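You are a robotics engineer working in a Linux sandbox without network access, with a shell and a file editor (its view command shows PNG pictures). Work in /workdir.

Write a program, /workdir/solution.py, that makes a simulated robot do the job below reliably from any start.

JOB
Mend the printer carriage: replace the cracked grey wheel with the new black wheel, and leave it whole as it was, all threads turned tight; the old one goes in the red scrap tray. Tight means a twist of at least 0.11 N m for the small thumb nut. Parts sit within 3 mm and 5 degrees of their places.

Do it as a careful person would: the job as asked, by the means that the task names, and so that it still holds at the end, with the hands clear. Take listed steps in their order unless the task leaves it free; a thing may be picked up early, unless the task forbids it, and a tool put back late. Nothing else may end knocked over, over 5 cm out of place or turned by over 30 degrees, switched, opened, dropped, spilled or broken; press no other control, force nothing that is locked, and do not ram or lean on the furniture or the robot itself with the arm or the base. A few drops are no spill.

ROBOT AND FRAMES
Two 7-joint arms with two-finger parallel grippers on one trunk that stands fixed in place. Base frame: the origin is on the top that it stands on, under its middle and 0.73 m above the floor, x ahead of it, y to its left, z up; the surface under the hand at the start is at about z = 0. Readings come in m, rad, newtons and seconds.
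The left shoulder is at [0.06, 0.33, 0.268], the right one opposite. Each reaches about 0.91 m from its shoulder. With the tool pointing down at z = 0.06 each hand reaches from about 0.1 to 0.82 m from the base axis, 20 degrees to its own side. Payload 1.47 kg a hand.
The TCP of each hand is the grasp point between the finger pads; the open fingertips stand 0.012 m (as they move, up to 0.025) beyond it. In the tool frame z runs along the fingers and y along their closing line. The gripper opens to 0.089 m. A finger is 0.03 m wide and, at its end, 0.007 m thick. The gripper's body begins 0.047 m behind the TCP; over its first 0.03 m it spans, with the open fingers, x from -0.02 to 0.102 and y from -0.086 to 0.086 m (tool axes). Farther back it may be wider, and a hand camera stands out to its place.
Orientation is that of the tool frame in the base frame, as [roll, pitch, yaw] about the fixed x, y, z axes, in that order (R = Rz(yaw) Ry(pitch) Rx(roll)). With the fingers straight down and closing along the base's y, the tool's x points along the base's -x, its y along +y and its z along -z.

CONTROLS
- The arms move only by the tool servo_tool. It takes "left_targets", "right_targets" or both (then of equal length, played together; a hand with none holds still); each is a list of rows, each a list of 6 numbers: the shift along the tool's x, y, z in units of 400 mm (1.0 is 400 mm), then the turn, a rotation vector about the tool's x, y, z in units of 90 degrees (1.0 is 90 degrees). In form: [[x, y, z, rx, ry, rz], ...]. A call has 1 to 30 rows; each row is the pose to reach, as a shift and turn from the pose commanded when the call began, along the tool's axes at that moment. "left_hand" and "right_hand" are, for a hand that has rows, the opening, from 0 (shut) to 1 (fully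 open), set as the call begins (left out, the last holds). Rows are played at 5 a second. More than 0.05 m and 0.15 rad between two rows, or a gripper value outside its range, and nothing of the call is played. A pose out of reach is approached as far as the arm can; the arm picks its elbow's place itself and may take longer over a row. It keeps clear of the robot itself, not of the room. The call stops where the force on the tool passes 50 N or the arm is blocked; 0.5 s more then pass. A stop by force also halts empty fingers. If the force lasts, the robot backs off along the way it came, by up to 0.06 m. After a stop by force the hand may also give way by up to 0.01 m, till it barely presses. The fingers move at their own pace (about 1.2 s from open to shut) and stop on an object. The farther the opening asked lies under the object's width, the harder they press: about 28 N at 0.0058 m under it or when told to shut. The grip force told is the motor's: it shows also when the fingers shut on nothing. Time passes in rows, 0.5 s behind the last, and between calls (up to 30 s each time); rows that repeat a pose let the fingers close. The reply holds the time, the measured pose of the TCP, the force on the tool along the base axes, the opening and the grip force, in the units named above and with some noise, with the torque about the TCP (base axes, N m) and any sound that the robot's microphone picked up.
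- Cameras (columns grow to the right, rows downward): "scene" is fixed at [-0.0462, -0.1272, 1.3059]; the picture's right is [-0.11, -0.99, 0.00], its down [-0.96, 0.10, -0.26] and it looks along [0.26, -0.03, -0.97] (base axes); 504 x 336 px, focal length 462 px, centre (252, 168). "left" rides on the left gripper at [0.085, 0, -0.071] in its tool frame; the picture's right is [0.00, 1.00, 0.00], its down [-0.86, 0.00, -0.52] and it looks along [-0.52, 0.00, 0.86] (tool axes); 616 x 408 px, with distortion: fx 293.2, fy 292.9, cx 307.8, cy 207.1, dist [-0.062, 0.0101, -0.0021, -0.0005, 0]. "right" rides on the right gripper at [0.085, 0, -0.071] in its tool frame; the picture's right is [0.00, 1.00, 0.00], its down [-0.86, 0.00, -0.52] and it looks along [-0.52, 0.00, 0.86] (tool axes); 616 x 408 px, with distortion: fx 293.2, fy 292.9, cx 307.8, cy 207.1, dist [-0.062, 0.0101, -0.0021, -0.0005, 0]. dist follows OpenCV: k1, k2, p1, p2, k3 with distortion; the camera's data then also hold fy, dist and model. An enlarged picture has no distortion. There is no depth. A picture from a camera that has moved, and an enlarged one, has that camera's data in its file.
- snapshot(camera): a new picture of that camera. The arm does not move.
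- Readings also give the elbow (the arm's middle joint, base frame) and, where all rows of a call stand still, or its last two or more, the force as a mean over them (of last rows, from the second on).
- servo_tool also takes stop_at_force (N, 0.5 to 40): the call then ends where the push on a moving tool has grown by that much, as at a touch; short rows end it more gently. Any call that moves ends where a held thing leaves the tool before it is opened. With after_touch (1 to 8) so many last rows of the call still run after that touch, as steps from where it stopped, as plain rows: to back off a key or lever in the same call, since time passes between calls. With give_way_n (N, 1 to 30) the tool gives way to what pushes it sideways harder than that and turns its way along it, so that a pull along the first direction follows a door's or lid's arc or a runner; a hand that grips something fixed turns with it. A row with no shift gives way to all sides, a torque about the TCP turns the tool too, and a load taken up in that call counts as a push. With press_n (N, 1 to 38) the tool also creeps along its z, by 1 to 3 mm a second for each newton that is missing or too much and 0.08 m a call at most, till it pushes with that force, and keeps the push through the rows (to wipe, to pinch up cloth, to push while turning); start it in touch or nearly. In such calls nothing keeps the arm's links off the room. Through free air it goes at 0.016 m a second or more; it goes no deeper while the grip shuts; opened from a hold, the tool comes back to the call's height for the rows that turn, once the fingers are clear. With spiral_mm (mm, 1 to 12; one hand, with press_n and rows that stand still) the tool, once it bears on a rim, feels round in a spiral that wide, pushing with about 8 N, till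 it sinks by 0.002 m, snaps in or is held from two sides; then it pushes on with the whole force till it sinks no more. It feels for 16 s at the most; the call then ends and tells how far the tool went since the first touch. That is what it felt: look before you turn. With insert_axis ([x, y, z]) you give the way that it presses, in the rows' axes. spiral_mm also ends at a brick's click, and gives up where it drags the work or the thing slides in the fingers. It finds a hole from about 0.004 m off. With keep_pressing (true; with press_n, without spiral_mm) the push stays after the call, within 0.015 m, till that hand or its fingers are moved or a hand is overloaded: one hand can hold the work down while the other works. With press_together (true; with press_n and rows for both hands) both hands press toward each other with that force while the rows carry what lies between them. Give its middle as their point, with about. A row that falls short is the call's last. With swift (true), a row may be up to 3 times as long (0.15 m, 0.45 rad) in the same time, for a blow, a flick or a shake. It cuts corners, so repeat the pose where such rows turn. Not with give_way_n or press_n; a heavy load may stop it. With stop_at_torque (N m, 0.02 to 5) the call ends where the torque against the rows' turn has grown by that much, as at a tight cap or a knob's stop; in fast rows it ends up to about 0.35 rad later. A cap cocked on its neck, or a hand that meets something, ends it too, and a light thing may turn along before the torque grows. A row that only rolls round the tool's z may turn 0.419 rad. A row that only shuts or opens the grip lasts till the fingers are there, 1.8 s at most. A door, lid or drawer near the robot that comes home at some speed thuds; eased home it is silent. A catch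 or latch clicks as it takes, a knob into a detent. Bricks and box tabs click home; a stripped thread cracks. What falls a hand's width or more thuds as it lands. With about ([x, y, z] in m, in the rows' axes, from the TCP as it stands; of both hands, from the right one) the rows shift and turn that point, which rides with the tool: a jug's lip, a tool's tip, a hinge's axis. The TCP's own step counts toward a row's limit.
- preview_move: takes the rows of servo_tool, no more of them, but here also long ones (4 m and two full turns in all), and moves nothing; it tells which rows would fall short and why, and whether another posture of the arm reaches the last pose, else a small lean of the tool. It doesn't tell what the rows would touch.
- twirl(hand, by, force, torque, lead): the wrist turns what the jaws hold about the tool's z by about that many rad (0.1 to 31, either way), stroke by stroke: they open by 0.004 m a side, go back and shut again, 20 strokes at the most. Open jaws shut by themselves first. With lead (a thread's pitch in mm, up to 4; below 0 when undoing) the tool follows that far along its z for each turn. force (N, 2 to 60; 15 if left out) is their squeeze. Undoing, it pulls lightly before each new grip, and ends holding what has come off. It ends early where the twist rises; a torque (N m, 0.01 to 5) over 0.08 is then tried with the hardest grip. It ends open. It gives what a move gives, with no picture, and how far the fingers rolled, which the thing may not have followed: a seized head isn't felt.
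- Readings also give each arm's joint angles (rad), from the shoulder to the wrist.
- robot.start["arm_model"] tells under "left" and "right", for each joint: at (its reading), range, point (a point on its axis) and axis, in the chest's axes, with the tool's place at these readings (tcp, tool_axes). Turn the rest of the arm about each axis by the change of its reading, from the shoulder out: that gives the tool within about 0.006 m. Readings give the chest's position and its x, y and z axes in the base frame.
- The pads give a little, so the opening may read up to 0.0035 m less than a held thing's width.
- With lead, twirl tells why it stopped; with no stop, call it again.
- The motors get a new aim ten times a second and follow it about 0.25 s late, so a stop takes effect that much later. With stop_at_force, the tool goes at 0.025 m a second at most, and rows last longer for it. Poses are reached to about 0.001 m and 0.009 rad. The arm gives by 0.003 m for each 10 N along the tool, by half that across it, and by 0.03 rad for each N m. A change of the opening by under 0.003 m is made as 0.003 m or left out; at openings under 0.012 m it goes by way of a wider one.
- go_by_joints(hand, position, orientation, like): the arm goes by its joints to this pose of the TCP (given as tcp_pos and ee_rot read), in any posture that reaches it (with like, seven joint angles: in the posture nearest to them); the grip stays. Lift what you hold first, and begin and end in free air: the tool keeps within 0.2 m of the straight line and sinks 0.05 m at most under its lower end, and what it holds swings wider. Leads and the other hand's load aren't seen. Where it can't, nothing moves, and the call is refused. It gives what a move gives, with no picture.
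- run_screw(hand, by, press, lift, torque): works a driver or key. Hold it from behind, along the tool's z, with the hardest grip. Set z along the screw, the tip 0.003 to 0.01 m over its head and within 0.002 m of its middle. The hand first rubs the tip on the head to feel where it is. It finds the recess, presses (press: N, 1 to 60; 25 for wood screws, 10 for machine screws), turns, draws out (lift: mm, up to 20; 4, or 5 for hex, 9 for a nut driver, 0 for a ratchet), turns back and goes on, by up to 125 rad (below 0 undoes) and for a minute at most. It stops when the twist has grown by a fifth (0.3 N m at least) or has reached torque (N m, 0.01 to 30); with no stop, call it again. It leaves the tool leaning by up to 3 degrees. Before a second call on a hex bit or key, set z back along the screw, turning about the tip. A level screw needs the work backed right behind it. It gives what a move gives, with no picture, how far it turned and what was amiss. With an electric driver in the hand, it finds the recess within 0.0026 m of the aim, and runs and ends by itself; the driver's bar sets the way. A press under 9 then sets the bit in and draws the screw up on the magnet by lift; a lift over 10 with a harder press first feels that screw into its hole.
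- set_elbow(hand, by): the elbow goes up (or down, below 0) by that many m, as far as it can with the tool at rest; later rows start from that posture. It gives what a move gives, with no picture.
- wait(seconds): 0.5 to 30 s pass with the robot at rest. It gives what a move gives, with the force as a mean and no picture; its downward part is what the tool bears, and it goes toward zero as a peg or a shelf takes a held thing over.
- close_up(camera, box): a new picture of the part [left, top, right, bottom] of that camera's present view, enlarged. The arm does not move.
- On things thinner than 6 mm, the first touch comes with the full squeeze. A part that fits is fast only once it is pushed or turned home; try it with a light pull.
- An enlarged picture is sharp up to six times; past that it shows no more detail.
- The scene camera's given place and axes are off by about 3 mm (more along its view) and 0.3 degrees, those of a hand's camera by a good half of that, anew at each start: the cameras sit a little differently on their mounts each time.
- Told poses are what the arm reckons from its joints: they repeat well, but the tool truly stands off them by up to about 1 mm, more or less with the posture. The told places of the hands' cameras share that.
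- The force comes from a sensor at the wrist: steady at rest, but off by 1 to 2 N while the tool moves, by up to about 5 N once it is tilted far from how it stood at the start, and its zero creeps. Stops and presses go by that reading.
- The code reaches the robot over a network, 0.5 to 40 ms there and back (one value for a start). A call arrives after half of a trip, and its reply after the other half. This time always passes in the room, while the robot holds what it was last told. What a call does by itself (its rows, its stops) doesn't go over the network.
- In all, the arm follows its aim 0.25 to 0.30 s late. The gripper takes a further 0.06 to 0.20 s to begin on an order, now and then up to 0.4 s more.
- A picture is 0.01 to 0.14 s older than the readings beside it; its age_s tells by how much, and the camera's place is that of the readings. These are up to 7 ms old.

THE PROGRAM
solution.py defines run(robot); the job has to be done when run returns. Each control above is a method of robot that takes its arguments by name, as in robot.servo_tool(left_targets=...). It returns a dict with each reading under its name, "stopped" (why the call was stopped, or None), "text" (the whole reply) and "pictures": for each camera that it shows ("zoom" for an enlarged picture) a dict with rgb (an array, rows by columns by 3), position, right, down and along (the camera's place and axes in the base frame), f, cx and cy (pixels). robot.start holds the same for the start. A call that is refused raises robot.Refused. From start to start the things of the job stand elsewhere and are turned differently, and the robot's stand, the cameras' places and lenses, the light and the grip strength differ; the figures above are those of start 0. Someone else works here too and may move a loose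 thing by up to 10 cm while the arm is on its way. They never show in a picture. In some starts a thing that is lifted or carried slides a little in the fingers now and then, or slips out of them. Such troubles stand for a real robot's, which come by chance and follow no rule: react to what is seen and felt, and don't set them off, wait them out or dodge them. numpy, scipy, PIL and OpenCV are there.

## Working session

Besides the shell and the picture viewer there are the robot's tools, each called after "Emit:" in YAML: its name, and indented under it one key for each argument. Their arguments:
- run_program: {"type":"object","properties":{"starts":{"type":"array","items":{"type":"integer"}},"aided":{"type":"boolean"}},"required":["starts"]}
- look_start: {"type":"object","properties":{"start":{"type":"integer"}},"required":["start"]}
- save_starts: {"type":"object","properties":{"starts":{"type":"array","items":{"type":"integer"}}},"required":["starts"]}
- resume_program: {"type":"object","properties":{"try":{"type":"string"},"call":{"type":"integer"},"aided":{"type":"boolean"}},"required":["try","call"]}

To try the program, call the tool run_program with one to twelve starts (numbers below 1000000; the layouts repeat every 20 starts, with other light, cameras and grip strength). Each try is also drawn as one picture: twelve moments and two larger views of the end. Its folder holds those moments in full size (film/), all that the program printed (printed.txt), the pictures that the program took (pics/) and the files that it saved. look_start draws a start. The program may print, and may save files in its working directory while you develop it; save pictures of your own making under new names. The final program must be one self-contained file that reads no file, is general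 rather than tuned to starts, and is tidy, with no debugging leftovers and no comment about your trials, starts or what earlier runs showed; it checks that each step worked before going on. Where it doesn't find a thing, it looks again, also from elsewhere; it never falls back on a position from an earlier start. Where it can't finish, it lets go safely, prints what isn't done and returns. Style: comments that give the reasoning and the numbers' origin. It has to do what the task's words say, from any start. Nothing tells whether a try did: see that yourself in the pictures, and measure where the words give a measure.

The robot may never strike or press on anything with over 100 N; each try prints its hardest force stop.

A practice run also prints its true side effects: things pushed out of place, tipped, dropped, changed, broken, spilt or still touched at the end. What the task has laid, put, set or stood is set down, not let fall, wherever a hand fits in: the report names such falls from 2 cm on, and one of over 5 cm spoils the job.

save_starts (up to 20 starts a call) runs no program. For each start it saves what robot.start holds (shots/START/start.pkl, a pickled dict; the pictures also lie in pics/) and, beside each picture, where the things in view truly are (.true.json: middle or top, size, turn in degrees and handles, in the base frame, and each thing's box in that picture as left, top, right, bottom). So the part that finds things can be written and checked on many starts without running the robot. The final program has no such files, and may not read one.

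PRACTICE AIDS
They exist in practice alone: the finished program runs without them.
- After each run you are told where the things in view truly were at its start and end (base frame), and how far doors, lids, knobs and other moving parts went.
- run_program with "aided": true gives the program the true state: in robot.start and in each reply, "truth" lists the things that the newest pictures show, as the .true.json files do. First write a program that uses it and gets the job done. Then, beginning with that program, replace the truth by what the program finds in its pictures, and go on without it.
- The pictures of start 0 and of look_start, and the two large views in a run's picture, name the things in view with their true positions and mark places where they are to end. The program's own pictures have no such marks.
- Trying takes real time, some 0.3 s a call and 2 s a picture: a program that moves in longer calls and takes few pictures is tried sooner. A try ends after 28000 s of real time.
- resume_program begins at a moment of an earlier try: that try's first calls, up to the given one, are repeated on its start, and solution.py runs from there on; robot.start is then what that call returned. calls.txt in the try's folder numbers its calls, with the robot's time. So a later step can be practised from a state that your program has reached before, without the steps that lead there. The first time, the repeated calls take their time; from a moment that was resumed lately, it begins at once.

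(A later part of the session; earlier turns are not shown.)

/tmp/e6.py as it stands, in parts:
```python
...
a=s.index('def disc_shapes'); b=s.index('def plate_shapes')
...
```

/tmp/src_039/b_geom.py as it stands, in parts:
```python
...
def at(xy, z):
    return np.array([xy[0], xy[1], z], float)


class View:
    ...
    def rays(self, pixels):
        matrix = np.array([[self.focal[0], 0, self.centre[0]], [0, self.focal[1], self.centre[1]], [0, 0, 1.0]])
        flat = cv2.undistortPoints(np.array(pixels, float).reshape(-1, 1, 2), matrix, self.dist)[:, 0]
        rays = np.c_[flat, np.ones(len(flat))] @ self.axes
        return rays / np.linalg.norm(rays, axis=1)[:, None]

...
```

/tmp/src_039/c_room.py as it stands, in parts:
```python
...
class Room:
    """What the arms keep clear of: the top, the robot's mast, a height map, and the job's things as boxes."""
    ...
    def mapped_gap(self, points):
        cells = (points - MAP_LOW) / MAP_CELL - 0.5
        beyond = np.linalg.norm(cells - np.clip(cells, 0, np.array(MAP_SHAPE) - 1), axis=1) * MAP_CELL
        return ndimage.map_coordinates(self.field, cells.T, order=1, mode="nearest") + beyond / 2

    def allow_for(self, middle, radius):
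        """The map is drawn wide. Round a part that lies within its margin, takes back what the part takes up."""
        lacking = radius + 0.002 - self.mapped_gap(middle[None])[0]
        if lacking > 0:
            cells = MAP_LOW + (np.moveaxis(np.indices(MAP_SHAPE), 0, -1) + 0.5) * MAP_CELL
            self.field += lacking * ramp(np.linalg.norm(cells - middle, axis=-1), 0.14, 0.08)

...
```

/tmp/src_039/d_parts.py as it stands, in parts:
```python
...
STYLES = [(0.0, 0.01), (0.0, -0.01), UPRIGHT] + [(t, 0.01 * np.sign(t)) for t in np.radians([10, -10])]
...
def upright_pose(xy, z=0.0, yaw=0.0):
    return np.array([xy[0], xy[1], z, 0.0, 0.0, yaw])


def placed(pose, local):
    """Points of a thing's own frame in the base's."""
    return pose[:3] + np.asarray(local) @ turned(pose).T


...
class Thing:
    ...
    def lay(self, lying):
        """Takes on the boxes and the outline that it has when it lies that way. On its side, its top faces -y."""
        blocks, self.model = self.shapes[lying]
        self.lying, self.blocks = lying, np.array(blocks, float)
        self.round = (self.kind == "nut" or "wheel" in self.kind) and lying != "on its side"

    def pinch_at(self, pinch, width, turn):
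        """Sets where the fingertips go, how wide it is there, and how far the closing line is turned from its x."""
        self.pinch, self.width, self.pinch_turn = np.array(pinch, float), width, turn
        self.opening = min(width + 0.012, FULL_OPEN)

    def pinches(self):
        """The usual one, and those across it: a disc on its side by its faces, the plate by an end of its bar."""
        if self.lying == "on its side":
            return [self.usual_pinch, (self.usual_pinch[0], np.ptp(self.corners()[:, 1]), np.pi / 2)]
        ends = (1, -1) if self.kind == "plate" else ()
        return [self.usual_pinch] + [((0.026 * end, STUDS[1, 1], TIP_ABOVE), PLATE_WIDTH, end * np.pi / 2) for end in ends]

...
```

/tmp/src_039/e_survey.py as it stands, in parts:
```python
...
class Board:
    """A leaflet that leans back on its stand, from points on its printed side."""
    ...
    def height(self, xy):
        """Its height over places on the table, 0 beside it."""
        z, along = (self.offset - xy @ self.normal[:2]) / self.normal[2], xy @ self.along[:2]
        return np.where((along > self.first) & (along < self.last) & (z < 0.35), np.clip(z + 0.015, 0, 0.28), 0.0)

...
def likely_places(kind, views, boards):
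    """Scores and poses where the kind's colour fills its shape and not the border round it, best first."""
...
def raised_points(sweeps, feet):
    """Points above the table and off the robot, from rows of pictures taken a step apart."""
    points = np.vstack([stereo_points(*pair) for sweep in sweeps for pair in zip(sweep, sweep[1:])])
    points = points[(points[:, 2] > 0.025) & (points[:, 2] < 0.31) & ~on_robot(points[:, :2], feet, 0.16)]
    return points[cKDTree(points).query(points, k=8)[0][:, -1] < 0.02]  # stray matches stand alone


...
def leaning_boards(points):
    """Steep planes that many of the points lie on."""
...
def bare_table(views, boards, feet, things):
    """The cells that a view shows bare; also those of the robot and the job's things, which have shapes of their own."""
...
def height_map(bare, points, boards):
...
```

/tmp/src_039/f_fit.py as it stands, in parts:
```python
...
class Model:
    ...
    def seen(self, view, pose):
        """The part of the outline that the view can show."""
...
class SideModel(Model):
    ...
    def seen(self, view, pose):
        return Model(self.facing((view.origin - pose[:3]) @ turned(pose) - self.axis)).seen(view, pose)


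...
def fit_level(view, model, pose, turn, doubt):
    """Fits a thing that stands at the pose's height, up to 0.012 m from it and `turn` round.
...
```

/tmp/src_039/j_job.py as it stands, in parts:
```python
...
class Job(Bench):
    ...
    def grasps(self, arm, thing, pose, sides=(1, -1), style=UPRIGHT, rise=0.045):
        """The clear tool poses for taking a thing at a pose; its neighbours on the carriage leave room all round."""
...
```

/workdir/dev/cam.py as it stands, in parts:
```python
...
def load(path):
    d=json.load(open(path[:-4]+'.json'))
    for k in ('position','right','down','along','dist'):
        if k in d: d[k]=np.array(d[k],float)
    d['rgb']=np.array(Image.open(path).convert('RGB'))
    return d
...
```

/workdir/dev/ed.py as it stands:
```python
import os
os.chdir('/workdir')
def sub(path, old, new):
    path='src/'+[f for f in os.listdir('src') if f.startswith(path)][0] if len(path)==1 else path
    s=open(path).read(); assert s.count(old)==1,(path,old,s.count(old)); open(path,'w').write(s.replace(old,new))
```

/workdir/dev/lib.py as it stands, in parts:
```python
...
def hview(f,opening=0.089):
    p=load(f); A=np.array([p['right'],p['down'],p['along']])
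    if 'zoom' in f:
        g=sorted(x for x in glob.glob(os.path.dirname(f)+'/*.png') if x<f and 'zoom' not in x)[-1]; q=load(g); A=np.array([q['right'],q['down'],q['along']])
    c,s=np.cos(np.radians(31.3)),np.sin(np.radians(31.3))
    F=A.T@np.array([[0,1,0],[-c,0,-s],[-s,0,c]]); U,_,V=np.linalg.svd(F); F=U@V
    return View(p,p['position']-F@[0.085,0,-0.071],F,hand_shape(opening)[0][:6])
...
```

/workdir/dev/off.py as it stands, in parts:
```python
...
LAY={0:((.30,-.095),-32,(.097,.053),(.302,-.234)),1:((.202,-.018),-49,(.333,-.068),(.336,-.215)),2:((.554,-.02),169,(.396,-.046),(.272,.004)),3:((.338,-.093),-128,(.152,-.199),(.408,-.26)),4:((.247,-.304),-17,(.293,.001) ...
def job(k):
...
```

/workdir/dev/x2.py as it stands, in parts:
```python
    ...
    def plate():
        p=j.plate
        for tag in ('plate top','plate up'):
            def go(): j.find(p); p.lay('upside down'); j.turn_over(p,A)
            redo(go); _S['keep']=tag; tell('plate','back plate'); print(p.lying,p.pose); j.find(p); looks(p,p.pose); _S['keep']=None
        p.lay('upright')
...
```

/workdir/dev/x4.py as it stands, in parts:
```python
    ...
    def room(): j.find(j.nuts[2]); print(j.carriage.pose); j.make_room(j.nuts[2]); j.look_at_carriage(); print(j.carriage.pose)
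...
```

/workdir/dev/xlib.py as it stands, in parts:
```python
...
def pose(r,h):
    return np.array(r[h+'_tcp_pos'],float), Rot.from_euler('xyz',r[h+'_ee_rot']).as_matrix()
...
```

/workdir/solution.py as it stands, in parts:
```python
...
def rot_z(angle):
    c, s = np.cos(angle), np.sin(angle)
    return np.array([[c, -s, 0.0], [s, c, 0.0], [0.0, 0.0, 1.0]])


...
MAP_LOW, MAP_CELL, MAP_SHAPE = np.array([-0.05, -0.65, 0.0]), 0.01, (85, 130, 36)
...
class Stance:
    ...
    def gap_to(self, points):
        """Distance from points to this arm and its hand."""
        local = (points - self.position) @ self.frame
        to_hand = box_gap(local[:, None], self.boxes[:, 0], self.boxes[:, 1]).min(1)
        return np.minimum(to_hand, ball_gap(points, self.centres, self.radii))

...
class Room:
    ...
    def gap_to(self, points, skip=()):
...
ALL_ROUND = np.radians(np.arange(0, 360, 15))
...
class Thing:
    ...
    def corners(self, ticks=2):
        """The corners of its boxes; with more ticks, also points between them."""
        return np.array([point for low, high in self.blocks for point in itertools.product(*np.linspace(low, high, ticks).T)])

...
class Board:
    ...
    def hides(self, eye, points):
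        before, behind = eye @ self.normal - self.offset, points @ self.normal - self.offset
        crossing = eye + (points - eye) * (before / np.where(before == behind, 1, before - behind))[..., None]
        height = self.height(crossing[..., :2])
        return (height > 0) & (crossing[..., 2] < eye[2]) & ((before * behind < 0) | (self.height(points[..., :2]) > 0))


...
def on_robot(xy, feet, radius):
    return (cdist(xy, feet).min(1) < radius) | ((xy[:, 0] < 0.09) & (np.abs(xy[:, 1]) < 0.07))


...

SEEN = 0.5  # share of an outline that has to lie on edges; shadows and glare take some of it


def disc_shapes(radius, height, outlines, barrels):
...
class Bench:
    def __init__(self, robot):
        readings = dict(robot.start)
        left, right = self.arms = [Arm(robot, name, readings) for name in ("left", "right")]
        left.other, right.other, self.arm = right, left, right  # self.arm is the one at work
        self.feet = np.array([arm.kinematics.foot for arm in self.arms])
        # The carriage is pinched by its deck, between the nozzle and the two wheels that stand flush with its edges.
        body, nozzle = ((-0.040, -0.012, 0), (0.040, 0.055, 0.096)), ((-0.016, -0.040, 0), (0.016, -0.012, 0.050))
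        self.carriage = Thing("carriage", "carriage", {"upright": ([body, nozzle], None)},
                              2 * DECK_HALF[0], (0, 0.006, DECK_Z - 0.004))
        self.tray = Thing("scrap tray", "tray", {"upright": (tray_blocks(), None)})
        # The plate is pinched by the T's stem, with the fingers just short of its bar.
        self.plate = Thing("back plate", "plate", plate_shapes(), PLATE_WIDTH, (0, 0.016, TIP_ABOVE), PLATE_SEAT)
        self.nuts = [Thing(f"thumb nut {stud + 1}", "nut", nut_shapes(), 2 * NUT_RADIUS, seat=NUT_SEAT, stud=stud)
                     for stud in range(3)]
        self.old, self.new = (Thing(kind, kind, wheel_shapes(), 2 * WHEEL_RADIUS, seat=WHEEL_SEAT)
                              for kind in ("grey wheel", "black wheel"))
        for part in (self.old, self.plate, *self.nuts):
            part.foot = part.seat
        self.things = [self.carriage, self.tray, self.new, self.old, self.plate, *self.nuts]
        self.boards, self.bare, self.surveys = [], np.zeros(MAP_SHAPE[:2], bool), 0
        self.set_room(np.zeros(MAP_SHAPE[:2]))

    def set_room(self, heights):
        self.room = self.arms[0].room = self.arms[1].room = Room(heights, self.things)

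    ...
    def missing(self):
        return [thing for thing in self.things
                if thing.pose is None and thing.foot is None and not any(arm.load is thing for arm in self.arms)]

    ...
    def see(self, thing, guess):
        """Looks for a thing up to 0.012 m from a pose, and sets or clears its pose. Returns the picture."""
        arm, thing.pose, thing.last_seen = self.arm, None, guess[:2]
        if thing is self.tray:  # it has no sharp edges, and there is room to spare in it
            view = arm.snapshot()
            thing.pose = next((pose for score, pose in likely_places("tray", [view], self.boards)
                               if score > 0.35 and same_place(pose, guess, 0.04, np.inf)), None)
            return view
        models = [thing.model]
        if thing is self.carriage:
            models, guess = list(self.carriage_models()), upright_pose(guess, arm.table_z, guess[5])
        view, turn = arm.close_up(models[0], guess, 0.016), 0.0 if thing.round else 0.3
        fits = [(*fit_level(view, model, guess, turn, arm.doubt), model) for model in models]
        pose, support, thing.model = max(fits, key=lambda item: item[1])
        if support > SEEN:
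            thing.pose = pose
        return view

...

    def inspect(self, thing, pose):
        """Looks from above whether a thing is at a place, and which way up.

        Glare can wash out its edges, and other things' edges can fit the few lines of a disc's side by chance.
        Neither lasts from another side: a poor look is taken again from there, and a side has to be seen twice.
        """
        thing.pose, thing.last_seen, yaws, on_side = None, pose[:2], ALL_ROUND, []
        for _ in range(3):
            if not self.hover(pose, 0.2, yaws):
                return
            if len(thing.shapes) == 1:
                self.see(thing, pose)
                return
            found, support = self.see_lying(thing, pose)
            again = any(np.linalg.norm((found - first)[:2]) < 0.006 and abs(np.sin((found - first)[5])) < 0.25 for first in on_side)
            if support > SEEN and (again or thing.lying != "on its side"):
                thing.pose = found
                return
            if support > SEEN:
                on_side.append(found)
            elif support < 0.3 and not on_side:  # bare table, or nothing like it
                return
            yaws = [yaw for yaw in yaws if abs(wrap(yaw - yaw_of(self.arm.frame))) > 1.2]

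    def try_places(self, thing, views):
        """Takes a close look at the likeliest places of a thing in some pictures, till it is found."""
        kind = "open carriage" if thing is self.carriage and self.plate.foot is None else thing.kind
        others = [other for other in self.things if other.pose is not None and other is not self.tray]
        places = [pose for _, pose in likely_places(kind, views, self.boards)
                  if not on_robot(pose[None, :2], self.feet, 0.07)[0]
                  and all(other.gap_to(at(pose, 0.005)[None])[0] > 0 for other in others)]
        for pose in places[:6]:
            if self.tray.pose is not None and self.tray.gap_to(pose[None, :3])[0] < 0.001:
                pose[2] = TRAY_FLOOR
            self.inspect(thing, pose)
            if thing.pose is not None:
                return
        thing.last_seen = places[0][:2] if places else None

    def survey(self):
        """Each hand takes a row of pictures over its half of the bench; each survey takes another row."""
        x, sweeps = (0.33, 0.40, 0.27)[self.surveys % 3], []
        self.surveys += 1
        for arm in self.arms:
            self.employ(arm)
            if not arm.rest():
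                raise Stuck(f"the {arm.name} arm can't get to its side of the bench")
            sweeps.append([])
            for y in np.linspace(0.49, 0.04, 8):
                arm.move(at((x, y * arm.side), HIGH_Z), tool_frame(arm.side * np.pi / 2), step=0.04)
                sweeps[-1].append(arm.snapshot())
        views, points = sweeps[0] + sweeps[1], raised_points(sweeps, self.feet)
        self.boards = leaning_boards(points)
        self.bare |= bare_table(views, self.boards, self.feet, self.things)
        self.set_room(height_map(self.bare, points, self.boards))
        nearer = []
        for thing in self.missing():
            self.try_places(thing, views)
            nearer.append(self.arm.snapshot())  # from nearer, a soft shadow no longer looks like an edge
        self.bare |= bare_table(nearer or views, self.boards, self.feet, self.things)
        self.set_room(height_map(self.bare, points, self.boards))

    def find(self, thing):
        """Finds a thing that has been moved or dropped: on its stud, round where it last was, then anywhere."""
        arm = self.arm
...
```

View /tmp/nut.png

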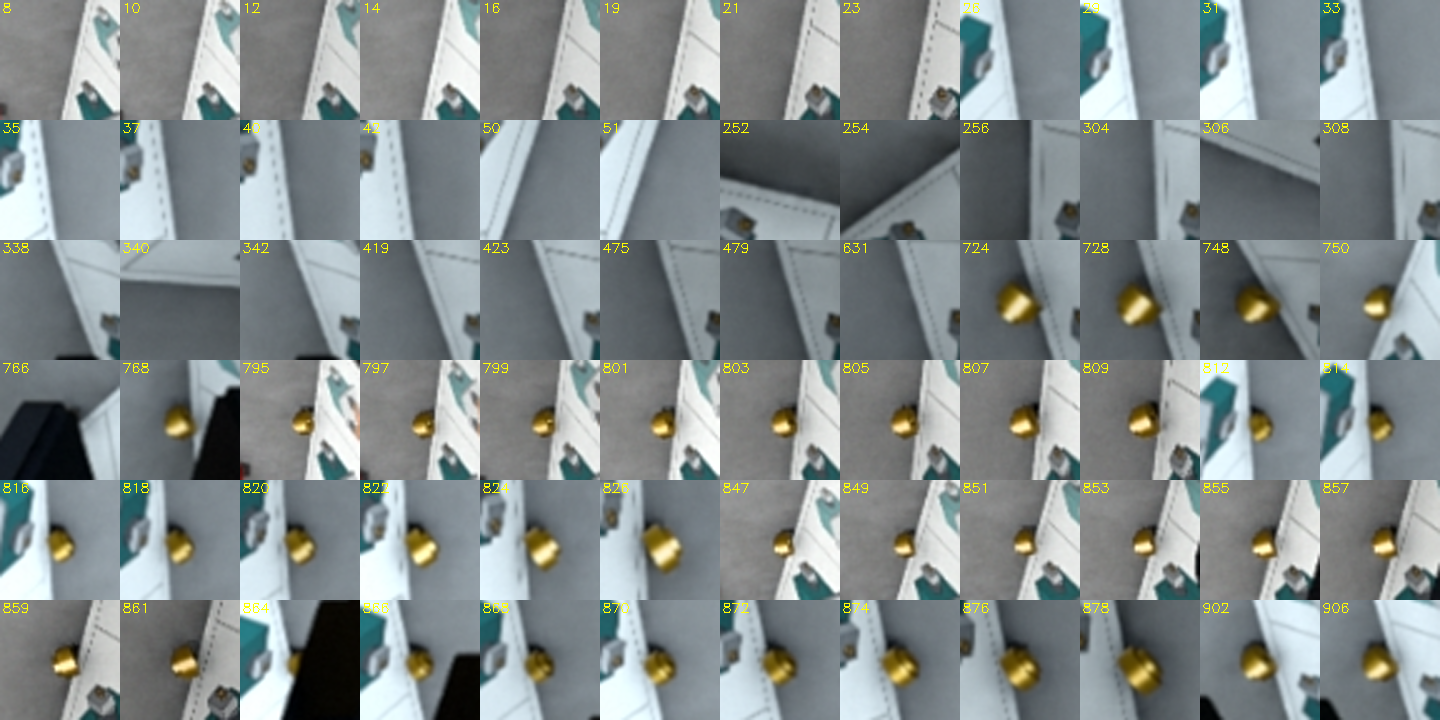

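```bash
cd /workdir && cat > /tmp/t2.py <<'E'
exec(open('/workdir/dev/off.py').read())
d='/workdir/runs/039_start221/pics/'
V=lambda ns,h:[hview(d+f'{n:03d}_{h}.png') for n in ns]
S0=[V([8,10,12,14,16,19,21,23],'left'),V([26,29,31,33,35,37,40,42],'right')]
j=job(1); feet=j.feet
pts=raised_points(S0,feet); B=leaning_boards(pts)
for b in B: print('board',b.normal,b.offset,b.first,b.last, 'nut dist',np.array([0.454,-0.106,0.011])@b.normal-b.offset)
bare=bare_table(S0[0]+S0[1],B,feet,j.things); room=Room(height_map(bare,pts,B),[])
S1=[V(range(795,810,2),'left'),V(range(812,827,2),'right')]
def show(tag,views):
    P=likely_places('nut',views,B)
    print(tag,' | '.join(f'{s:.2f} ({p[0]:.3f},{p[1]:.3f}) g{room.mapped_gap(at(p,0.005)[None])[0]*1000:.0f}' for s,p in P[:9]))
sets={'first':S0[0]+S0[1],'survey':S1[0]+S1[1],'near':[hview(f) for f in sorted(glob.glob(d+'72[0-9]_right.png'))],'near2':V([746,748,750],'right')}
for k,v in sets.items(): show(k,v)
def hides(self, eye, points):
    before, behind = eye @ self.normal - self.offset, points @ self.normal - self.offset
    crossing = eye + (points - eye) * (before / np.where(before == behind, 1, before - behind))[..., None]
    return (self.height(crossing[..., :2]) > 0) & (crossing[..., 2] < eye[2]) & (before * behind < 0)
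Board.hides=hides
print('no margin')
for k,v in sets.items(): show(k,v)
part=j.nuts[2]
for n in (756,760,774,776,882,896,1036,1064,1120,1139,1156,1066,1075,1077):
    v=hview(d+f'{n:03d}_zoom.png'); t=v.rays([[v.width/2,v.height/2]])[0]; g=upright_pose(v.origin-t*(v.origin[2]-0.008)/t[2]); out=[]
    for ly in ('upright','upside down'):
        p,s=fit_level(v,part.shapes[ly][1],g,0.0,0.001); out.append(f'{ly} {s:.2f} {p[:3].round(3)}')
    print(n,*out)
E
python /tmp/t2.py
python - <<'E'
import json,glob,os
import numpy as np
fs=sorted(glob.glob('/workdir/runs/039_start222/pics/*.json'),key=lambda f:int(os.path.basename(f).split('_')[0]))
for f in fs:
    n=int(os.path.basename(f).split('_')[0])
    if 200<n<365:
        d=json.load(open(f)); p=np.array(d['position']); a=np.array(d['along']); t=p-a*p[2]/a[2]
        print(os.path.basename(f)[:-5],p.round(2),t[:2].round(2),end=' | ')
E
echo; awk '$2>=262 && $2<=430 {printf "%s:%.0f:%s ", $1,$2, substr($4,1,2)}' runs/039_start222/calls.txt
```

```text
board [-0.862  0.019  0.506] -0.39721660679941967 -0.06192312661103845 0.3880768733889616 nut dist 0.00931424348302723
first 0.79 (0.371,0.271) g-10 | 0.63 (0.445,0.271) g-9 | 0.46 (0.421,0.351) g-9 | 0.41 (0.103,-0.357) g31 | 0.38 (0.631,0.541) g-21 | 0.37 (0.205,0.477) g-35 | 0.35 (0.119,-0.385) g1 | 0.35 (0.251,0.475) g-39 | 0.32 (0.251,0.583) g-39
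survey 0.79 (0.371,0.271) g-10 | 0.68 (0.447,0.271) g-10 | 0.48 (0.427,0.353) g-10 | 0.42 (0.103,-0.357) g31 | 0.40 (0.607,0.539) g3 | 0.38 (0.505,-0.383) g-19 | 0.35 (0.205,0.475) g-35 | 0.31 (0.249,0.585) g-41 | 0.31 (0.249,0.475) g-41
near 0.67 (0.369,0.267) g-7 | 0.49 (0.365,0.293) g3 | 0.48 (0.137,0.023) g271 | 0.47 (0.121,-0.043) g326 | 0.45 (0.433,0.267) g-3 | 0.38 (0.445,-0.105) g5 | 0.38 (0.447,-0.105) g3 | 0.33 (0.119,-0.389) g-2 | 0.31 (0.095,-0.375) g23
near2 0.92 (0.369,0.271) g-8 | 0.76 (0.443,0.269) g-8 | 0.72 (0.415,0.345) g-5 | 0.60 (0.133,-0.039) g317 | 0.58 (0.117,-0.101) g270 | 0.49 (0.201,0.485) g-31 | 0.44 (0.247,0.483) g-43 | 0.43 (0.579,-0.017) g-67 | 0.41 (0.203,0.593) g-33
no margin
first 0.79 (0.371,0.271) g-10 | 0.63 (0.445,0.271) g-9 | 0.46 (0.421,0.351) g-9 | 0.41 (0.103,-0.357) g31 | 0.38 (0.631,0.541) g-21 | 0.37 (0.205,0.477) g-35 | 0.35 (0.119,-0.385) g1 | 0.35 (0.251,0.475) g-39 | 0.32 (0.251,0.583) g-39
survey 0.79 (0.371,0.271) g-10 | 0.77 (0.455,-0.103) g-5 | 0.68 (0.447,0.271) g-10 | 0.48 (0.427,0.353) g-10 | 0.42 (0.103,-0.357) g31 | 0.40 (0.607,0.539) g3 | 0.38 (0.505,-0.383) g-19 | 0.35 (0.205,0.475) g-35 | 0.31 (0.249,0.585) g-41
near 0.85 (0.451,-0.107) g-1 | 0.67 (0.369,0.267) g-7 | 0.49 (0.365,0.293) g3 | 0.48 (0.137,0.023) g271 | 0.47 (0.121,-0.043) g326 | 0.45 (0.433,0.267) g-3 | 0.33 (0.119,-0.389) g-2 | 0.31 (0.095,-0.375) g23 | 0.19 (0.415,0.327) g3
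near2 0.92 (0.369,0.271) g-8 | 0.76 (0.443,0.269) g-8 | 0.72 (0.415,0.345) g-5 | 0.71 (0.451,-0.109) g-1 | 0.60 (0.133,-0.039) g317 | 0.58 (0.117,-0.101) g270 | 0.49 (0.201,0.485) g-31 | 0.44 (0.247,0.483) g-43 | 0.43 (0.579,-0.017) g-67
756 upright 0.33 [0.37  0.273 0.   ] upside down 0.36 [0.367 0.27  0.   ]
760 upright 0.30 [0.368 0.273 0.   ] upside down 0.28 [0.378 0.26  0.   ]
774 upright 0.51 [0.368 0.271 0.   ] upside down 0.36 [0.374 0.273 0.   ]
776 upright 0.18 [0.445 0.274 0.   ] upside down 0.16 [0.45  0.271 0.   ]
882 upright 0.53 [0.37 0.27 0.  ] upside down 0.40 [ 0.368  0.27  -0.   ]
896 upright 0.47 [0.37  0.271 0.   ] upside down 0.33 [0.368 0.271 0.   ]
1036 upright 0.52 [0.368 0.273 0.   ] upside down 0.35 [0.374 0.274 0.   ]
1064 upright 0.32 [0.376 0.268 0.   ] upside down 0.27 [0.376 0.267 0.   ]
1120 upright 0.52 [0.369 0.273 0.   ] upside down 0.39 [0.368 0.274 0.   ]
1139 upright 0.53 [0.368 0.273 0.   ] upside down 0.30 [0.374 0.275 0.   ]
1156 upright 0.52 [0.369 0.274 0.   ] upside down 0.36 [0.368 0.274 0.   ]
1066 upright 0.32 [0.452 0.27  0.   ] upside down 0.27 [0.452 0.27  0.   ]
1075 upright 0.25 [0.438 0.35  0.   ] upside down 0.21 [0.438 0.348 0.   ]
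1077 upright 0.37 [0.426 0.344 0.   ] upside down 0.27 [0.425 0.344 0.   ]
205_zoom [ 0.5  -0.03  0.24] [ 0.64 -0.06] | 209_right [0.34 0.04 0.37] [ 0.55 -0.02] | 211_right [0.4  0.1  0.37] [ 0.46 -0.11] | 213_right [0.48 0.08 0.37] [ 0.32 -0.08] | 216_zoom [0.47 0.08 0.27] [ 0.36 -0.03] | 219_zoom [ 0.59 -0.01  0.24] [ 0.48 -0.09] | 255_zoom [0.39 0.08 0.13] [0.48 0.08] | 262_zoom [ 0.59 -0.01  0.24] [ 0.48 -0.1 ] | 297_zoom [ 0.29 -0.03  0.13] [ 0.34 -0.1 ] | 306_zoom [ 0.54 -0.1   0.24] [0.56 0.05] | 308_zoom [ 0.55 -0.08  0.24] [0.52 0.06] | 323_zoom [0.44 0.06 0.13] [0.38 0.12] | 330_zoom [ 0.59 -0.06  0.24] [0.46 0.01] | 331_zoom [ 0.59 -0.06  0.24] [0.46 0.01] | 333_zoom [ 0.6  -0.03  0.24] [ 0.45 -0.03] | 348_right [0.32 0.03 0.24] [ 0.19 -0.04] | 358_zoom [0.31 0.08 0.23] [ 0.24 -0.04] | 361_zoom [0.44 0.03 0.16] [ 0.39 -0.06] | 
161:263:se 162:267:se 163:268:se 164:269:se 165:270:se 166:271:se 167:272:se 168:273:se 169:274:se 170:275:se 171:277:se 172:278:se 173:279:se 174:279:cl 175:281:se 176:283:se 177:283:sn 178:286:se 179:286:sn 180:288:se 181:288:sn 182:289:se 183:290:se 184:290:cl 185:292:se 186:293:se 187:293:cl 188:294:se 189:295:se 190:297:se 191:298:se 192:299:se 193:303:se 194:307:se 195:312:se 196:316:se 197:321:se 198:325:se 199:330:se 200:334:se 201:339:se 202:344:se 203:348:se 204:352:se 205:357:se 206:361:se 207:365:se 208:366:se 209:367:se 210:368:se 211:369:se 212:370:se 213:371:se 214:372:se 215:373:se 216:375:se 217:379:se 218:379:cl 219:381:se 220:382:se 221:384:se 222:385:se 223:386:se 224:390:se 225:390:cl 226:391:se 227:392:se 228:394:se 229:395:se 230:396:se 231:400:se 232:404:se 233:409:se 234:413:se 235:418:se 236:422:se 237:427:se 
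```

```bash
cd /workdir && python - <<'E'
exec(open('/workdir/dev/ed.py').read())
sub('e','''    def hides(self, eye, points):
        before, behind''','''    def hides(self, eye, points):
        """Only what lies behind the sheet's plane counts: a part that has rolled against its foot must still show."""
        before, behind''')
sub('e','''        height = self.height(crossing[..., :2])
        return (height > 0) & (crossing[..., 2] < eye[2]) & ((before * behind < 0) | (self.height(points[..., :2]) > 0))
''','''        return (self.height(crossing[..., :2]) > 0) & (crossing[..., 2] < eye[2]) & (before * behind < 0)
''')
sub('i','''shadows and glare take some of it
''','''shadows and glare take some of it
SURE = 0.7  # any round thing of a disc's size fits its rim, which is about half of the outline
''')
sub('i','''        self.boards, self.bare, self.surveys = [], np.zeros(MAP_SHAPE[:2], bool), 0
''','''        self.boards, self.bare, self.surveys = [], np.zeros(MAP_SHAPE[:2], bool), 0
        self.lookalikes = {}  # for each kind of disc, the places of other things that have its colour and size
''')
sub('i','''    def inspect(self, thing, pose):
''','''    def doubtful(self, thing, pose):
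        return any(np.linalg.norm((pose - other)[:2]) < 0.025 for other in self.lookalikes.get(thing.kind, []))

    def inspect(self, thing, pose):
''')
sub('i','''        thing.pose, thing.last_seen, yaws, on_side = None, pose[:2], ALL_ROUND, []
''','''        thing.pose, thing.last_seen, yaws, on_side = None, pose[:2], ALL_ROUND, []
        enough = SURE if self.doubtful(thing, pose) else SEEN
''')
sub('i','''            if support > SEEN and (again or''','''            if support > enough and (again or''')
sub('i','''            if support > SEEN:
                on_side.append(found)''','''            if support > enough:
                on_side.append(found)''')
sub('i','''    def try_places(self, thing, views):
        """Takes a close look at the likeliest places of a thing in some pictures, till it is found."""
        kind = "open carriage" if thing is self.carriage and self.plate.foot is None else thing.kind
        others = [other for other in self.things if other.pose is not None and other is not self.tray]
        places = [pose for _, pose in likely_places(kind, views, self.boards)
                  if not on_robot(pose[None, :2], self.feet, 0.07)[0]
                  and all(other.gap_to(at(pose, 0.005)[None])[0] > 0 for other in others)]
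''','''    def unexplained(self, kind, views):
        """The likely places of a kind of thing, but for those of the robot and of the things that are known."""
        others = [other for other in self.things if other.pose is not None and other is not self.tray]
        return [pose for _, pose in likely_places(kind, views, self.boards)
                if not on_robot(pose[None, :2], self.feet, 0.07)[0]
                and all(other.gap_to(at(pose, 0.005)[None])[0] > 0 for other in others)]

    def try_places(self, thing, views):
        """Takes a close look at the likeliest places of a thing in some pictures, till it is found."""
        kind = "open carriage" if thing is self.carriage and self.plate.foot is None else thing.kind
        places = sorted(self.unexplained(kind, views), key=lambda pose: self.doubtful(thing, pose))
''')
sub('i','''        self.bare |= bare_table(nearer or views, self.boards, self.feet, self.things)
        self.set_room(height_map(self.bare, points, self.boards))
''','''        self.bare |= bare_table(nearer or views, self.boards, self.feet, self.things)
        self.set_room(height_map(self.bare, points, self.boards))
        if not self.lookalikes and not self.missing():  # every part is accounted for, so whatever else looks like one is none
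            self.lookalikes = {part.kind: self.unexplained(part.kind, views) for part in (self.nuts[0], self.old, self.new)}
''')
E
sed -n 336,397p solution.py; sed -n 1645,1700p solution.py; grep -n "pose = None\|pose, thing.last_seen = None\|\.pose, .* = None" src/*.py
```

```text
    origin, axes = grasp
    frame = turned(pose) @ axes.T
    return pose[:3] - frame @ origin, frame


def grasp_of(pose, position, frame):
    return (pose[:3] - position) @ frame, frame.T @ turned(pose)


def same_place(a, b, distance, angle):
    return np.linalg.norm(a[:2] - b[:2]) < distance and abs(wrap(a[5] - b[5])) < angle


class Thing:
    """One of the job's things: the boxes that it fills, its outline, and where and how wide it is pinched."""

    def __init__(self, name, kind, shapes, width=0.0, pinch=(0, 0, TIP_ABOVE), seat=0.0, stud=0):
        self.name, self.kind, self.shapes, self.usual_pinch = name, kind, shapes, (pinch, width, 0.0)
        self.seat, self.stud = seat, stud   # its place on the carriage
        self.foot = None                    # its height on the carriage, while it is on
        self.pose = self.last_seen = None   # its pose while it stands by itself and is known; else where to look
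        self.lay("upright")
        self.pinch_at(*self.usual_pinch)

    def lay(self, lying):
        """Takes on the boxes and the outline that it has when it lies that way. On its side, its top faces -y."""
        blocks, self.model = self.shapes[lying]
        self.lying, self.blocks = lying, np.array(blocks, float)
        self.round = (self.kind == "nut" or "wheel" in self.kind) and lying != "on its side"

    def pinch_at(self, pinch, width, turn):
        """Sets where the fingertips go, how wide it is there, and how far the closing line is turned from its x."""
        self.pinch, self.width, self.pinch_turn = np.array(pinch, float), width, turn
        self.opening = min(width + 0.012, FULL_OPEN)

    def pinches(self):
        """The usual one, and those across it: a disc on its side by its faces, the plate by an end of its bar."""
        if self.lying == "on its side":
            return [self.usual_pinch, (self.usual_pinch[0], np.ptp(self.corners()[:, 1]), np.pi / 2)]
        ends = (1, -1) if self.kind == "plate" else ()
        return [self.usual_pinch] + [((0.026 * end, STUDS[1, 1], TIP_ABOVE), PLATE_WIDTH, end * np.pi / 2) for end in ends]

    def corners(self, ticks=2):
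        """The corners of its boxes; with more ticks, also points between them."""
        return np.array([point for low, high in self.blocks for point in itertools.product(*np.linspace(low, high, ticks).T)])

    def gap_to(self, points):
        local = (points - self.pose[:3]) @ turned(self.pose)
        return np.min([box_gap(local, low, high) for low, high in self.blocks], axis=0)

    def grasp(self, side=1, style=UPRIGHT):
        """The camera to one side of the closing line or the other, and the fingers' lowest corners at its pinch."""
        tilt, along_pads = style
        frame = tool_frame(side * np.pi / 2 + self.pinch_turn, tilt)
        tips = self.pinch + (0.015 * abs(np.sin(tilt)) + along_pads * np.sin(tilt)) * UP
        if self.lying == "upside down" or tilt * along_pads > 0:  # its wide part is lower, or the pads' edge higher
            tips -= TIP_ABOVE / 2 * UP
        return np.array([along_pads, 0, tip_length(self.width)]) - tips @ frame, frame.T

    def spun(self, pose):
        """The poses that look the same."""
        return [np.r_[pose[:5], yaw] for yaw in ALL_ROUND] if self.round else [pose]

    # ---- getting there

    def vantages(self, thing, position, frame):
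        """Tool poses for the last look at a thing, before the tool goes to this pose."""
        if thing in (self.carriage, self.tray):  # big things have to lie clear of the fingers in the picture
            middle = placed(thing.pose, at(DECK_MIDDLE * (thing is self.carriage), 0))
            return [(middle - frame @ [beside, 0, back], frame) for back in (0.17, 0.21) for beside in (0.03, 0.0)]
        # A hand that leans toward its camera sees at too flat an angle, so it looks before it leans.
        upright = [(at(position, z), tool_frame(yaw_of(frame))) for z in (0.1, 0.16, 0.22) if frame[2, 0] < -0.2]
        return upright + [(position - 0.06 * frame[:, 2], frame)]

    def approach(self, thing, poses, width):
        """Looks at a thing from near the first of poses() that has a clear way; returns that tool pose, corrected.

        If the thing isn't where it was, it is found again, and the poses are worked out anew.
        """
        lying = thing.lying
        for _ in range(4):
            if thing.pose is None:
                self.find(thing)
            if thing.lying != lying:
                raise Stuck(f"the {thing.name} now lies {thing.lying}")
            arm, planned = self.arm, thing.pose
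            for position, frame in poses():
                if arm.travel(self.vantages(thing, position, frame), width):
                    break
            else:
                raise Cramped(f"the {arm.name} hand can't get at the {thing.name}")
            self.see(thing, planned)
            if thing is self.tray and thing.pose is not None:
                thing.pose[5] = planned[5] + wrap(2 * (thing.pose[5] - planned[5])) / 2  # its two ends are alike
            if thing.pose is not None and same_place(thing.pose, planned, 0.006, 0.12):
                return tool_pose(thing.pose, grasp_of(planned, position, frame))
        raise Stuck(f"the {thing.name} doesn't stay where it is seen")

    def look_at_carriage(self):
        def poses():
            middle = placed(self.carriage.pose, at(DECK_MIDDLE, 0.17))
            return self.arm.clear_poses([(middle, tool_frame(yaw)) for yaw in ALL_ROUND], self.arm.width, rise=0.0)

        self.approach(self.carriage, poses, self.arm.width)

    def come_down(self, position, frame, thing, back=0.04):
        """To a pose at a thing: by a checked way to `back` behind it, and then along the fingers, gently."""
        arm, behind = self.arm, position - back * frame[:, 2]
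        if not arm.travel([(behind, frame)], skip=[thing]):
            arm.barred.append((position, frame))
            raise Cramped(f"the {arm.name} hand has no clear way down to the {thing.name}")
        arm.move(position - min(back, 0.004) * frame[:, 2], frame, stop_at_force=8)
        arm.settle(position, frame, stop_at_force=8)

    def calibrate(self):
        """Finds how the working arm's camera sits on its mount, from looks at the carriage at four rolls."""
        arm, carriage = self.arm, self.carriage
        if arm.calibrated:
src/i_bench.py:179:        thing.pose, thing.last_seen, yaws, on_side = None, pose[:2], ALL_ROUND, []
src/j_job.py:494:            self.tray.pose, self.tray.last_seen = None, self.old.last_seen  # it may have been moved with the tray
```

```bash
cd /workdir && python - <<'E'
exec(open('/workdir/dev/ed.py').read())
sub('i','''    def unexplained(self, kind, views):
        """The likely places of a kind of thing, but for those of the robot and of the things that are known."""
        others = [other for other in self.things if other.pose is not None and other is not self.tray]
        return [pose for _, pose in likely_places(kind, views, self.boards)
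                if not on_robot(pose[None, :2], self.feet, 0.07)[0]
                and all(other.gap_to(at(pose, 0.005)[None])[0] > 0 for other in others)]

''','')
sub('i','''        places = sorted(self.unexplained(kind, views), key=lambda pose: self.doubtful(thing, pose))
''','''        others = [other for other in self.things if other.pose is not None and other is not self.tray]
        places = [pose for _, pose in likely_places(kind, views, self.boards)
                  if not on_robot(pose[None, :2], self.feet, 0.07)[0]
                  and all(other.gap_to(at(pose, 0.005)[None])[0] > 0 for other in others)]
        places.sort(key=lambda pose: self.doubtful(thing, pose))
''')
sub('i','''        if not self.lookalikes and not self.missing():  # every part is accounted for, so whatever else looks like one is none
            self.lookalikes = {part.kind: self.unexplained(part.kind, views) for part in (self.nuts[0], self.old, self.new)}
''','''        if not self.lookalikes and not self.missing():  # all parts are accounted for, so what else looks like one is none
            self.lookalikes = {kind: [pose for _, pose in likely_places(kind, views, self.boards)
                                      if self.room.mapped_gap(at(pose, 0.005)[None])[0] < 0]
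                               for kind in (self.nuts[0].kind, self.old.kind, self.new.kind)}
''')
sub('i','''    def doubtful(self, thing, pose):
''','''    def doubtful(self, thing, pose):
        """Whether a place is that of a look-alike. A tall one seems to stand up to 0.025 m off, by the way it is seen."""
''')
E
diff -r src /tmp/src_039 | grep -c '^[<>]'
cat > /tmp/t3.py <<'E'
exec(open('/workdir/dev/off.py').read())
import re
def firsts(d):
    fs=sorted(glob.glob(d+'/pics/*.png'),key=lambda f:int(os.path.basename(f).split('_')[0]))
    return [[hview(f) for f in [f for f in fs if f.endswith(h+'.png')][1:9]] for h in ('left','right')]
def one(n):
    d=glob.glob(f'/workdir/runs/03[79]_start{n}')[0]; k=n%20; S=firsts(d); j=job(k); views=S[0]+S[1]
    pts=raised_points(S,j.feet); B=leaning_boards(pts); room=Room(height_map(bare_table(views,B,j.feet,j.things),pts,B),[])
    t=time.time(); out=[]
    for kind in ('nut','grey wheel','black wheel'):
        P=[(s,p) for s,p in likely_places(kind,views,B)]
        L=[p for s,p in P if room.mapped_gap(at(p,0.005)[None])[0]<0]
        out.append(f'{kind[:5]} {len(L)}/{len(P)}')
    t=time.time()-t
    rank=[]
    for kind,xy in (('black wheel',LAY[k][2]),('tray',LAY[k][3]),('carriage',LAY[k][0])):
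        P=likely_places(kind,views,B); rank.append(next(((i,round(float(s),2)) for i,(s,p) in enumerate(P) if np.linalg.norm(p[:2]-xy)<0.02),None))
    return n,out,rank,round(t,1)
from multiprocessing import Pool
with Pool(6) as p:
    for r in p.imap(one,range(200,224)): print(*r)
E
nproc; OMP_NUM_THREADS=1 python /tmp/t3.py
```

```text
20
2
200 ['nut 32/36', 'grey  39/81', 'black 10/34'] [(0, 0.44), (0, 0.81), (0, 0.67)] 26.5
201 ['nut 27/28', 'grey  31/68', 'black 9/33'] [(0, 0.51), (0, 0.78), (0, 0.6)] 17.7
202 ['nut 10/48', 'grey  27/59', 'black 11/26'] [(0, 0.52), (0, 0.73), (0, 0.58)] 21.9
203 ['nut 14/16', 'grey  30/68', 'black 14/32'] [(0, 0.42), (0, 0.82), (0, 0.72)] 17.0
204 ['nut 27/29', 'grey  29/65', 'black 12/26'] [(0, 0.52), (0, 0.79), (0, 0.61)] 25.5multiprocessing.pool.RemoteTraceback: 
"""
Traceback (most recent call last):
  File "/tmp/t3.py", line 7, in one
    d=glob.glob(f'/workdir/runs/03[79]_start{n}')[0]; k=n%20; S=firsts(d); j=job(k); views=S[0]+S[1]
                                                                             ~~~^^^
  File "<string>", line 18, in job
  File "<string>", line 20, in sweeps
  File "<string>", line 6, in pics
KeyError: 5
"""

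The above exception was the direct cause of the following exception:

Traceback (most recent call last):
  File "/tmp/t3.py", line 21, in <module>
    for r in p.imap(one,range(200,224)): print(*r)
             ~~~~~~^^^^^^^^^^^^^^^^^^^^
KeyError: 5
```

```bash
cd /workdir && cat > /tmp/t4.py <<'E'
exec(open('/workdir/dev/off.py').read())
d='/workdir/runs/039_start221/pics/'
V=lambda ns,h:[hview(d+f'{n:03d}_{h}.png') for n in ns]
S0=[V([8,10,12,14,16,19,21,23],'left'),V([26,29,31,33,35,37,40,42],'right')]
j=job(1); feet=j.feet
pts=raised_points(S0,feet); B=leaning_boards(pts); j.boards=B
H=height_map(bare_table(S0[0]+S0[1],B,feet,j.things),pts,B)
j.new.pose=None
nut=j.nuts[2]; nut.foot=None
for lying,yaws in (('on its side',range(0,180,30)),('upright',[0])):
  for yaw in yaws:
    j.set_room(H); nut.lay(lying); nut.pose=upright_pose((0.454,-0.106),0,np.radians(yaw))
    j.room.allow_for(placed(nut.pose,nut.pinch),nut.width/2); ok=[]
    for (i,pinch),style in itertools.product(enumerate(nut.pinches()),STYLES):
        nut.pinch_at(*pinch)
        n=len(j.grasps(j.arms[1],nut,nut.pose,(1,-1),style))
        if n: ok.append((i,int(round(np.degrees(style[0]))),style[1],n))
    nut.pinch_at(*nut.usual_pinch)
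    nut.pinch_at(*nut.usual_pinch); t=len(j.grasps(j.arms[1],nut,nut.pose,(-1,),(np.radians(-10),-0.009)))
    print(lying,yaw,'turn-over grasp',t,ok)
E
python /tmp/t4.py
```

```text
on its side 0 turn-over grasp 0 [(1, 0, -0.01, 1), (1, 0, 0.0, 1), (1, -10, np.float64(-0.01), 1)]
on its side 30 turn-over grasp 0 []
on its side 60 turn-over grasp 0 []
on its side 90 turn-over grasp 0 [(0, 0, -0.01, 1), (0, 0, 0.0, 1), (0, -10, np.float64(-0.01), 1)]
on its side 120 turn-over grasp 0 []
on its side 150 turn-over grasp 0 []
upright 0 turn-over grasp 3 [(0, 0, -0.01, 2), (0, 0, 0.0, 1), (0, -10, np.float64(-0.01), 3)]
```

```bash
cd /workdir && python - <<'E'
exec(open('/workdir/dev/ed.py').read())
sub('d','''        """The usual one, and those across it: a disc on its side by its faces, the plate by an end of its bar."""
        if self.lying == "on its side":
            return [self.usual_pinch, (self.usual_pinch[0], np.ptp(self.corners()[:, 1]), np.pi / 2)]
''','''        """The usual one, and those across it: the plate by an end of its bar, a disc on its side by its faces.

        A disc that has rolled against something may lie aslant to it; then the jaws take it aslant, too.
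        """
        if self.lying == "on its side":
            return [(self.usual_pinch[0], np.ptp(self.corners() @ rot_z(turn)[:, 0]), turn)
                    for turn in np.radians([0, 90, 20, -20, 70, -70, 45, -45])]
''')
E
sed -i 's/range(0,180,30)/range(0,180,11)/; s/,ok)$/,len(ok),ok[:2])/' /tmp/t4.py; python /tmp/t4.py; sed -n 192,246p solution.py; sed -n 284,289p solution.py; ls -d runs/0[23]*_start{2,22,42,62,82,102} 2>/dev/null
```

```text
on its side 0 turn-over grasp 0 5 [(1, 0, -0.01, 1), (1, 0, 0.0, 1)]
on its side 11 turn-over grasp 0 3 [(1, -10, np.float64(-0.01), 1), (4, 0, -0.01, 1)]
on its side 22 turn-over grasp 0 2 [(4, 0, -0.01, 1), (4, -10, np.float64(-0.01), 1)]
on its side 33 turn-over grasp 0 3 [(4, -10, np.float64(-0.01), 1), (6, 0, -0.01, 1)]
on its side 44 turn-over grasp 0 3 [(6, 0, -0.01, 1), (6, 0, 0.0, 1)]
on its side 55 turn-over grasp 0 4 [(2, 0, -0.01, 1), (2, -10, np.float64(-0.01), 1)]
on its side 66 turn-over grasp 0 3 [(0, 0, -0.01, 1), (2, 0, -0.01, 1)]
on its side 77 turn-over grasp 0 4 [(0, 0, -0.01, 1), (0, -10, np.float64(-0.01), 1)]
on its side 88 turn-over grasp 0 3 [(0, 0, -0.01, 1), (0, -10, np.float64(-0.01), 1)]
on its side 99 turn-over grasp 0 4 [(0, 0, -0.01, 1), (0, -10, np.float64(-0.01), 1)]
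on its side 110 turn-over grasp 0 3 [(3, 0, -0.01, 1), (3, 0, 0.0, 1)]
on its side 121 turn-over grasp 0 3 [(3, -10, np.float64(-0.01), 1), (7, 0, -0.01, 1)]
on its side 132 turn-over grasp 0 2 [(7, 0, -0.01, 1), (7, -10, np.float64(-0.01), 1)]
on its side 143 turn-over grasp 0 4 [(5, 0, -0.01, 1), (5, -10, np.float64(-0.01), 1)]
on its side 154 turn-over grasp 0 4 [(1, 0, -0.01, 1), (1, -10, np.float64(-0.01), 1)]
on its side 165 turn-over grasp 0 4 [(1, 0, -0.01, 1), (1, -10, np.float64(-0.01), 1)]
on its side 176 turn-over grasp 0 4 [(1, 0, -0.01, 1), (1, -10, np.float64(-0.01), 1)]
upright 0 turn-over grasp 3 3 [(0, 0, -0.01, 2), (0, 0, 0.0, 1)]


def box_gap(points, low, high):
    """Distance from points to a box along the axes, below 0 inside."""
    out = np.maximum(low - points, points - high)
    return np.linalg.norm(np.maximum(out, 0), axis=-1) + np.minimum(out.max(-1), 0)


def rod_gap(points, a, b, radius):
    a, b = np.asarray(a, float), np.asarray(b, float)
    along = np.clip((points - a) @ (b - a) / ((b - a) @ (b - a)), 0, 1)
    return np.linalg.norm(points - a - along[:, None] * (b - a), axis=1) - radius


def ball_gap(points, centres, radii):
    return (cdist(points, centres) - radii).min(1)


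class Stance:
    """The space that an arm takes up at given joint angles and opening."""

    def __init__(self, kinematics, joints, width):
        self.joints = np.array(joints)
        self.position, self.frame, at_joint, axes = kinematics.forward(joints)
        self.boxes, local = hand_shape(round(float(width), 3))
        self.points = self.position + local @ self.frame.T
        self.fingers = local[:, 2] > -0.02
        # The links are 0.1 m thick; the shoulder, elbow and wrist housings bulge along their axes.
        shoulder, elbow, wrist, behind = at_joint[1], at_joint[3], at_joint[5], -self.frame[:, 2]
        upper = at_joint[2] - shoulder
        bend = wrist + axes[4] * ((elbow - wrist) @ axes[4])
        column = [(at(shoulder, z), 0.052) for z in np.arange(0.02, shoulder[2], 0.035)]
        trunk = column + [(shoulder + k * upper + side * axes[1], 0.055) for k in (0, 0.2, 0.4) for side in (-0.065, 0, 0.065)]
        trunk += [(shoulder + k * upper, 0.055) for k in (0.6, 0.8)]
        limb = [(elbow + side * axes[3], 0.055) for side in (-0.055, 0.055)]
        limb += [(bend + k * (wrist - bend), 0.06) for k in np.linspace(0, 0.85, 7)]
        limb += [(wrist + side * axes[5], 0.047) for side in (-0.04, 0.04)]
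        limb += [(self.position + k * behind, 0.046) for k in (0.18, 0.21, 0.24, 0.27)]
        self.centres, self.radii = (np.array(x) for x in zip(*trunk, *limb))
        self.column, self.trunk = len(column), len(trunk)  # how many of the balls are those parts

    def gap_to(self, points):
        """Distance from points to this arm and its hand."""
        local = (points - self.position) @ self.frame
        to_hand = box_gap(local[:, None], self.boxes[:, 0], self.boxes[:, 1]).min(1)
        return np.minimum(to_hand, ball_gap(points, self.centres, self.radii))

    def gap_to_arm(self, other):
        hand = other.gap_to(self.points).min()
        if hand < 0.03:
            hand = min(hand, self.gap_to(other.points).min())
        # The robot itself stops a hand that comes within about 0.02 m of the other arm's shoulder or upper arm.
        shoulder = ball_gap(self.points, other.centres[other.column:other.trunk], other.radii[other.column:other.trunk])
        return min(hand, shoulder.min() - 0.022, (other.gap_to(self.centres) - self.radii).min())


    def gap(self, stance, skip=()):
        """The least clearance of an arm. Its fingers may come down to the top; nothing else may."""
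        centres, radii = stance.centres[stance.trunk:], stance.radii[stance.trunk:]
        return min(self.gap_to(stance.points, skip).min(), (self.gap_to(centres) - radii).min(),
                   stance.points[~stance.fingers, 2].min(), (centres[:, 2] - radii).min(), stance.gap_to_self())
runs/033_start62
runs/034_start62
runs/036_start102
```

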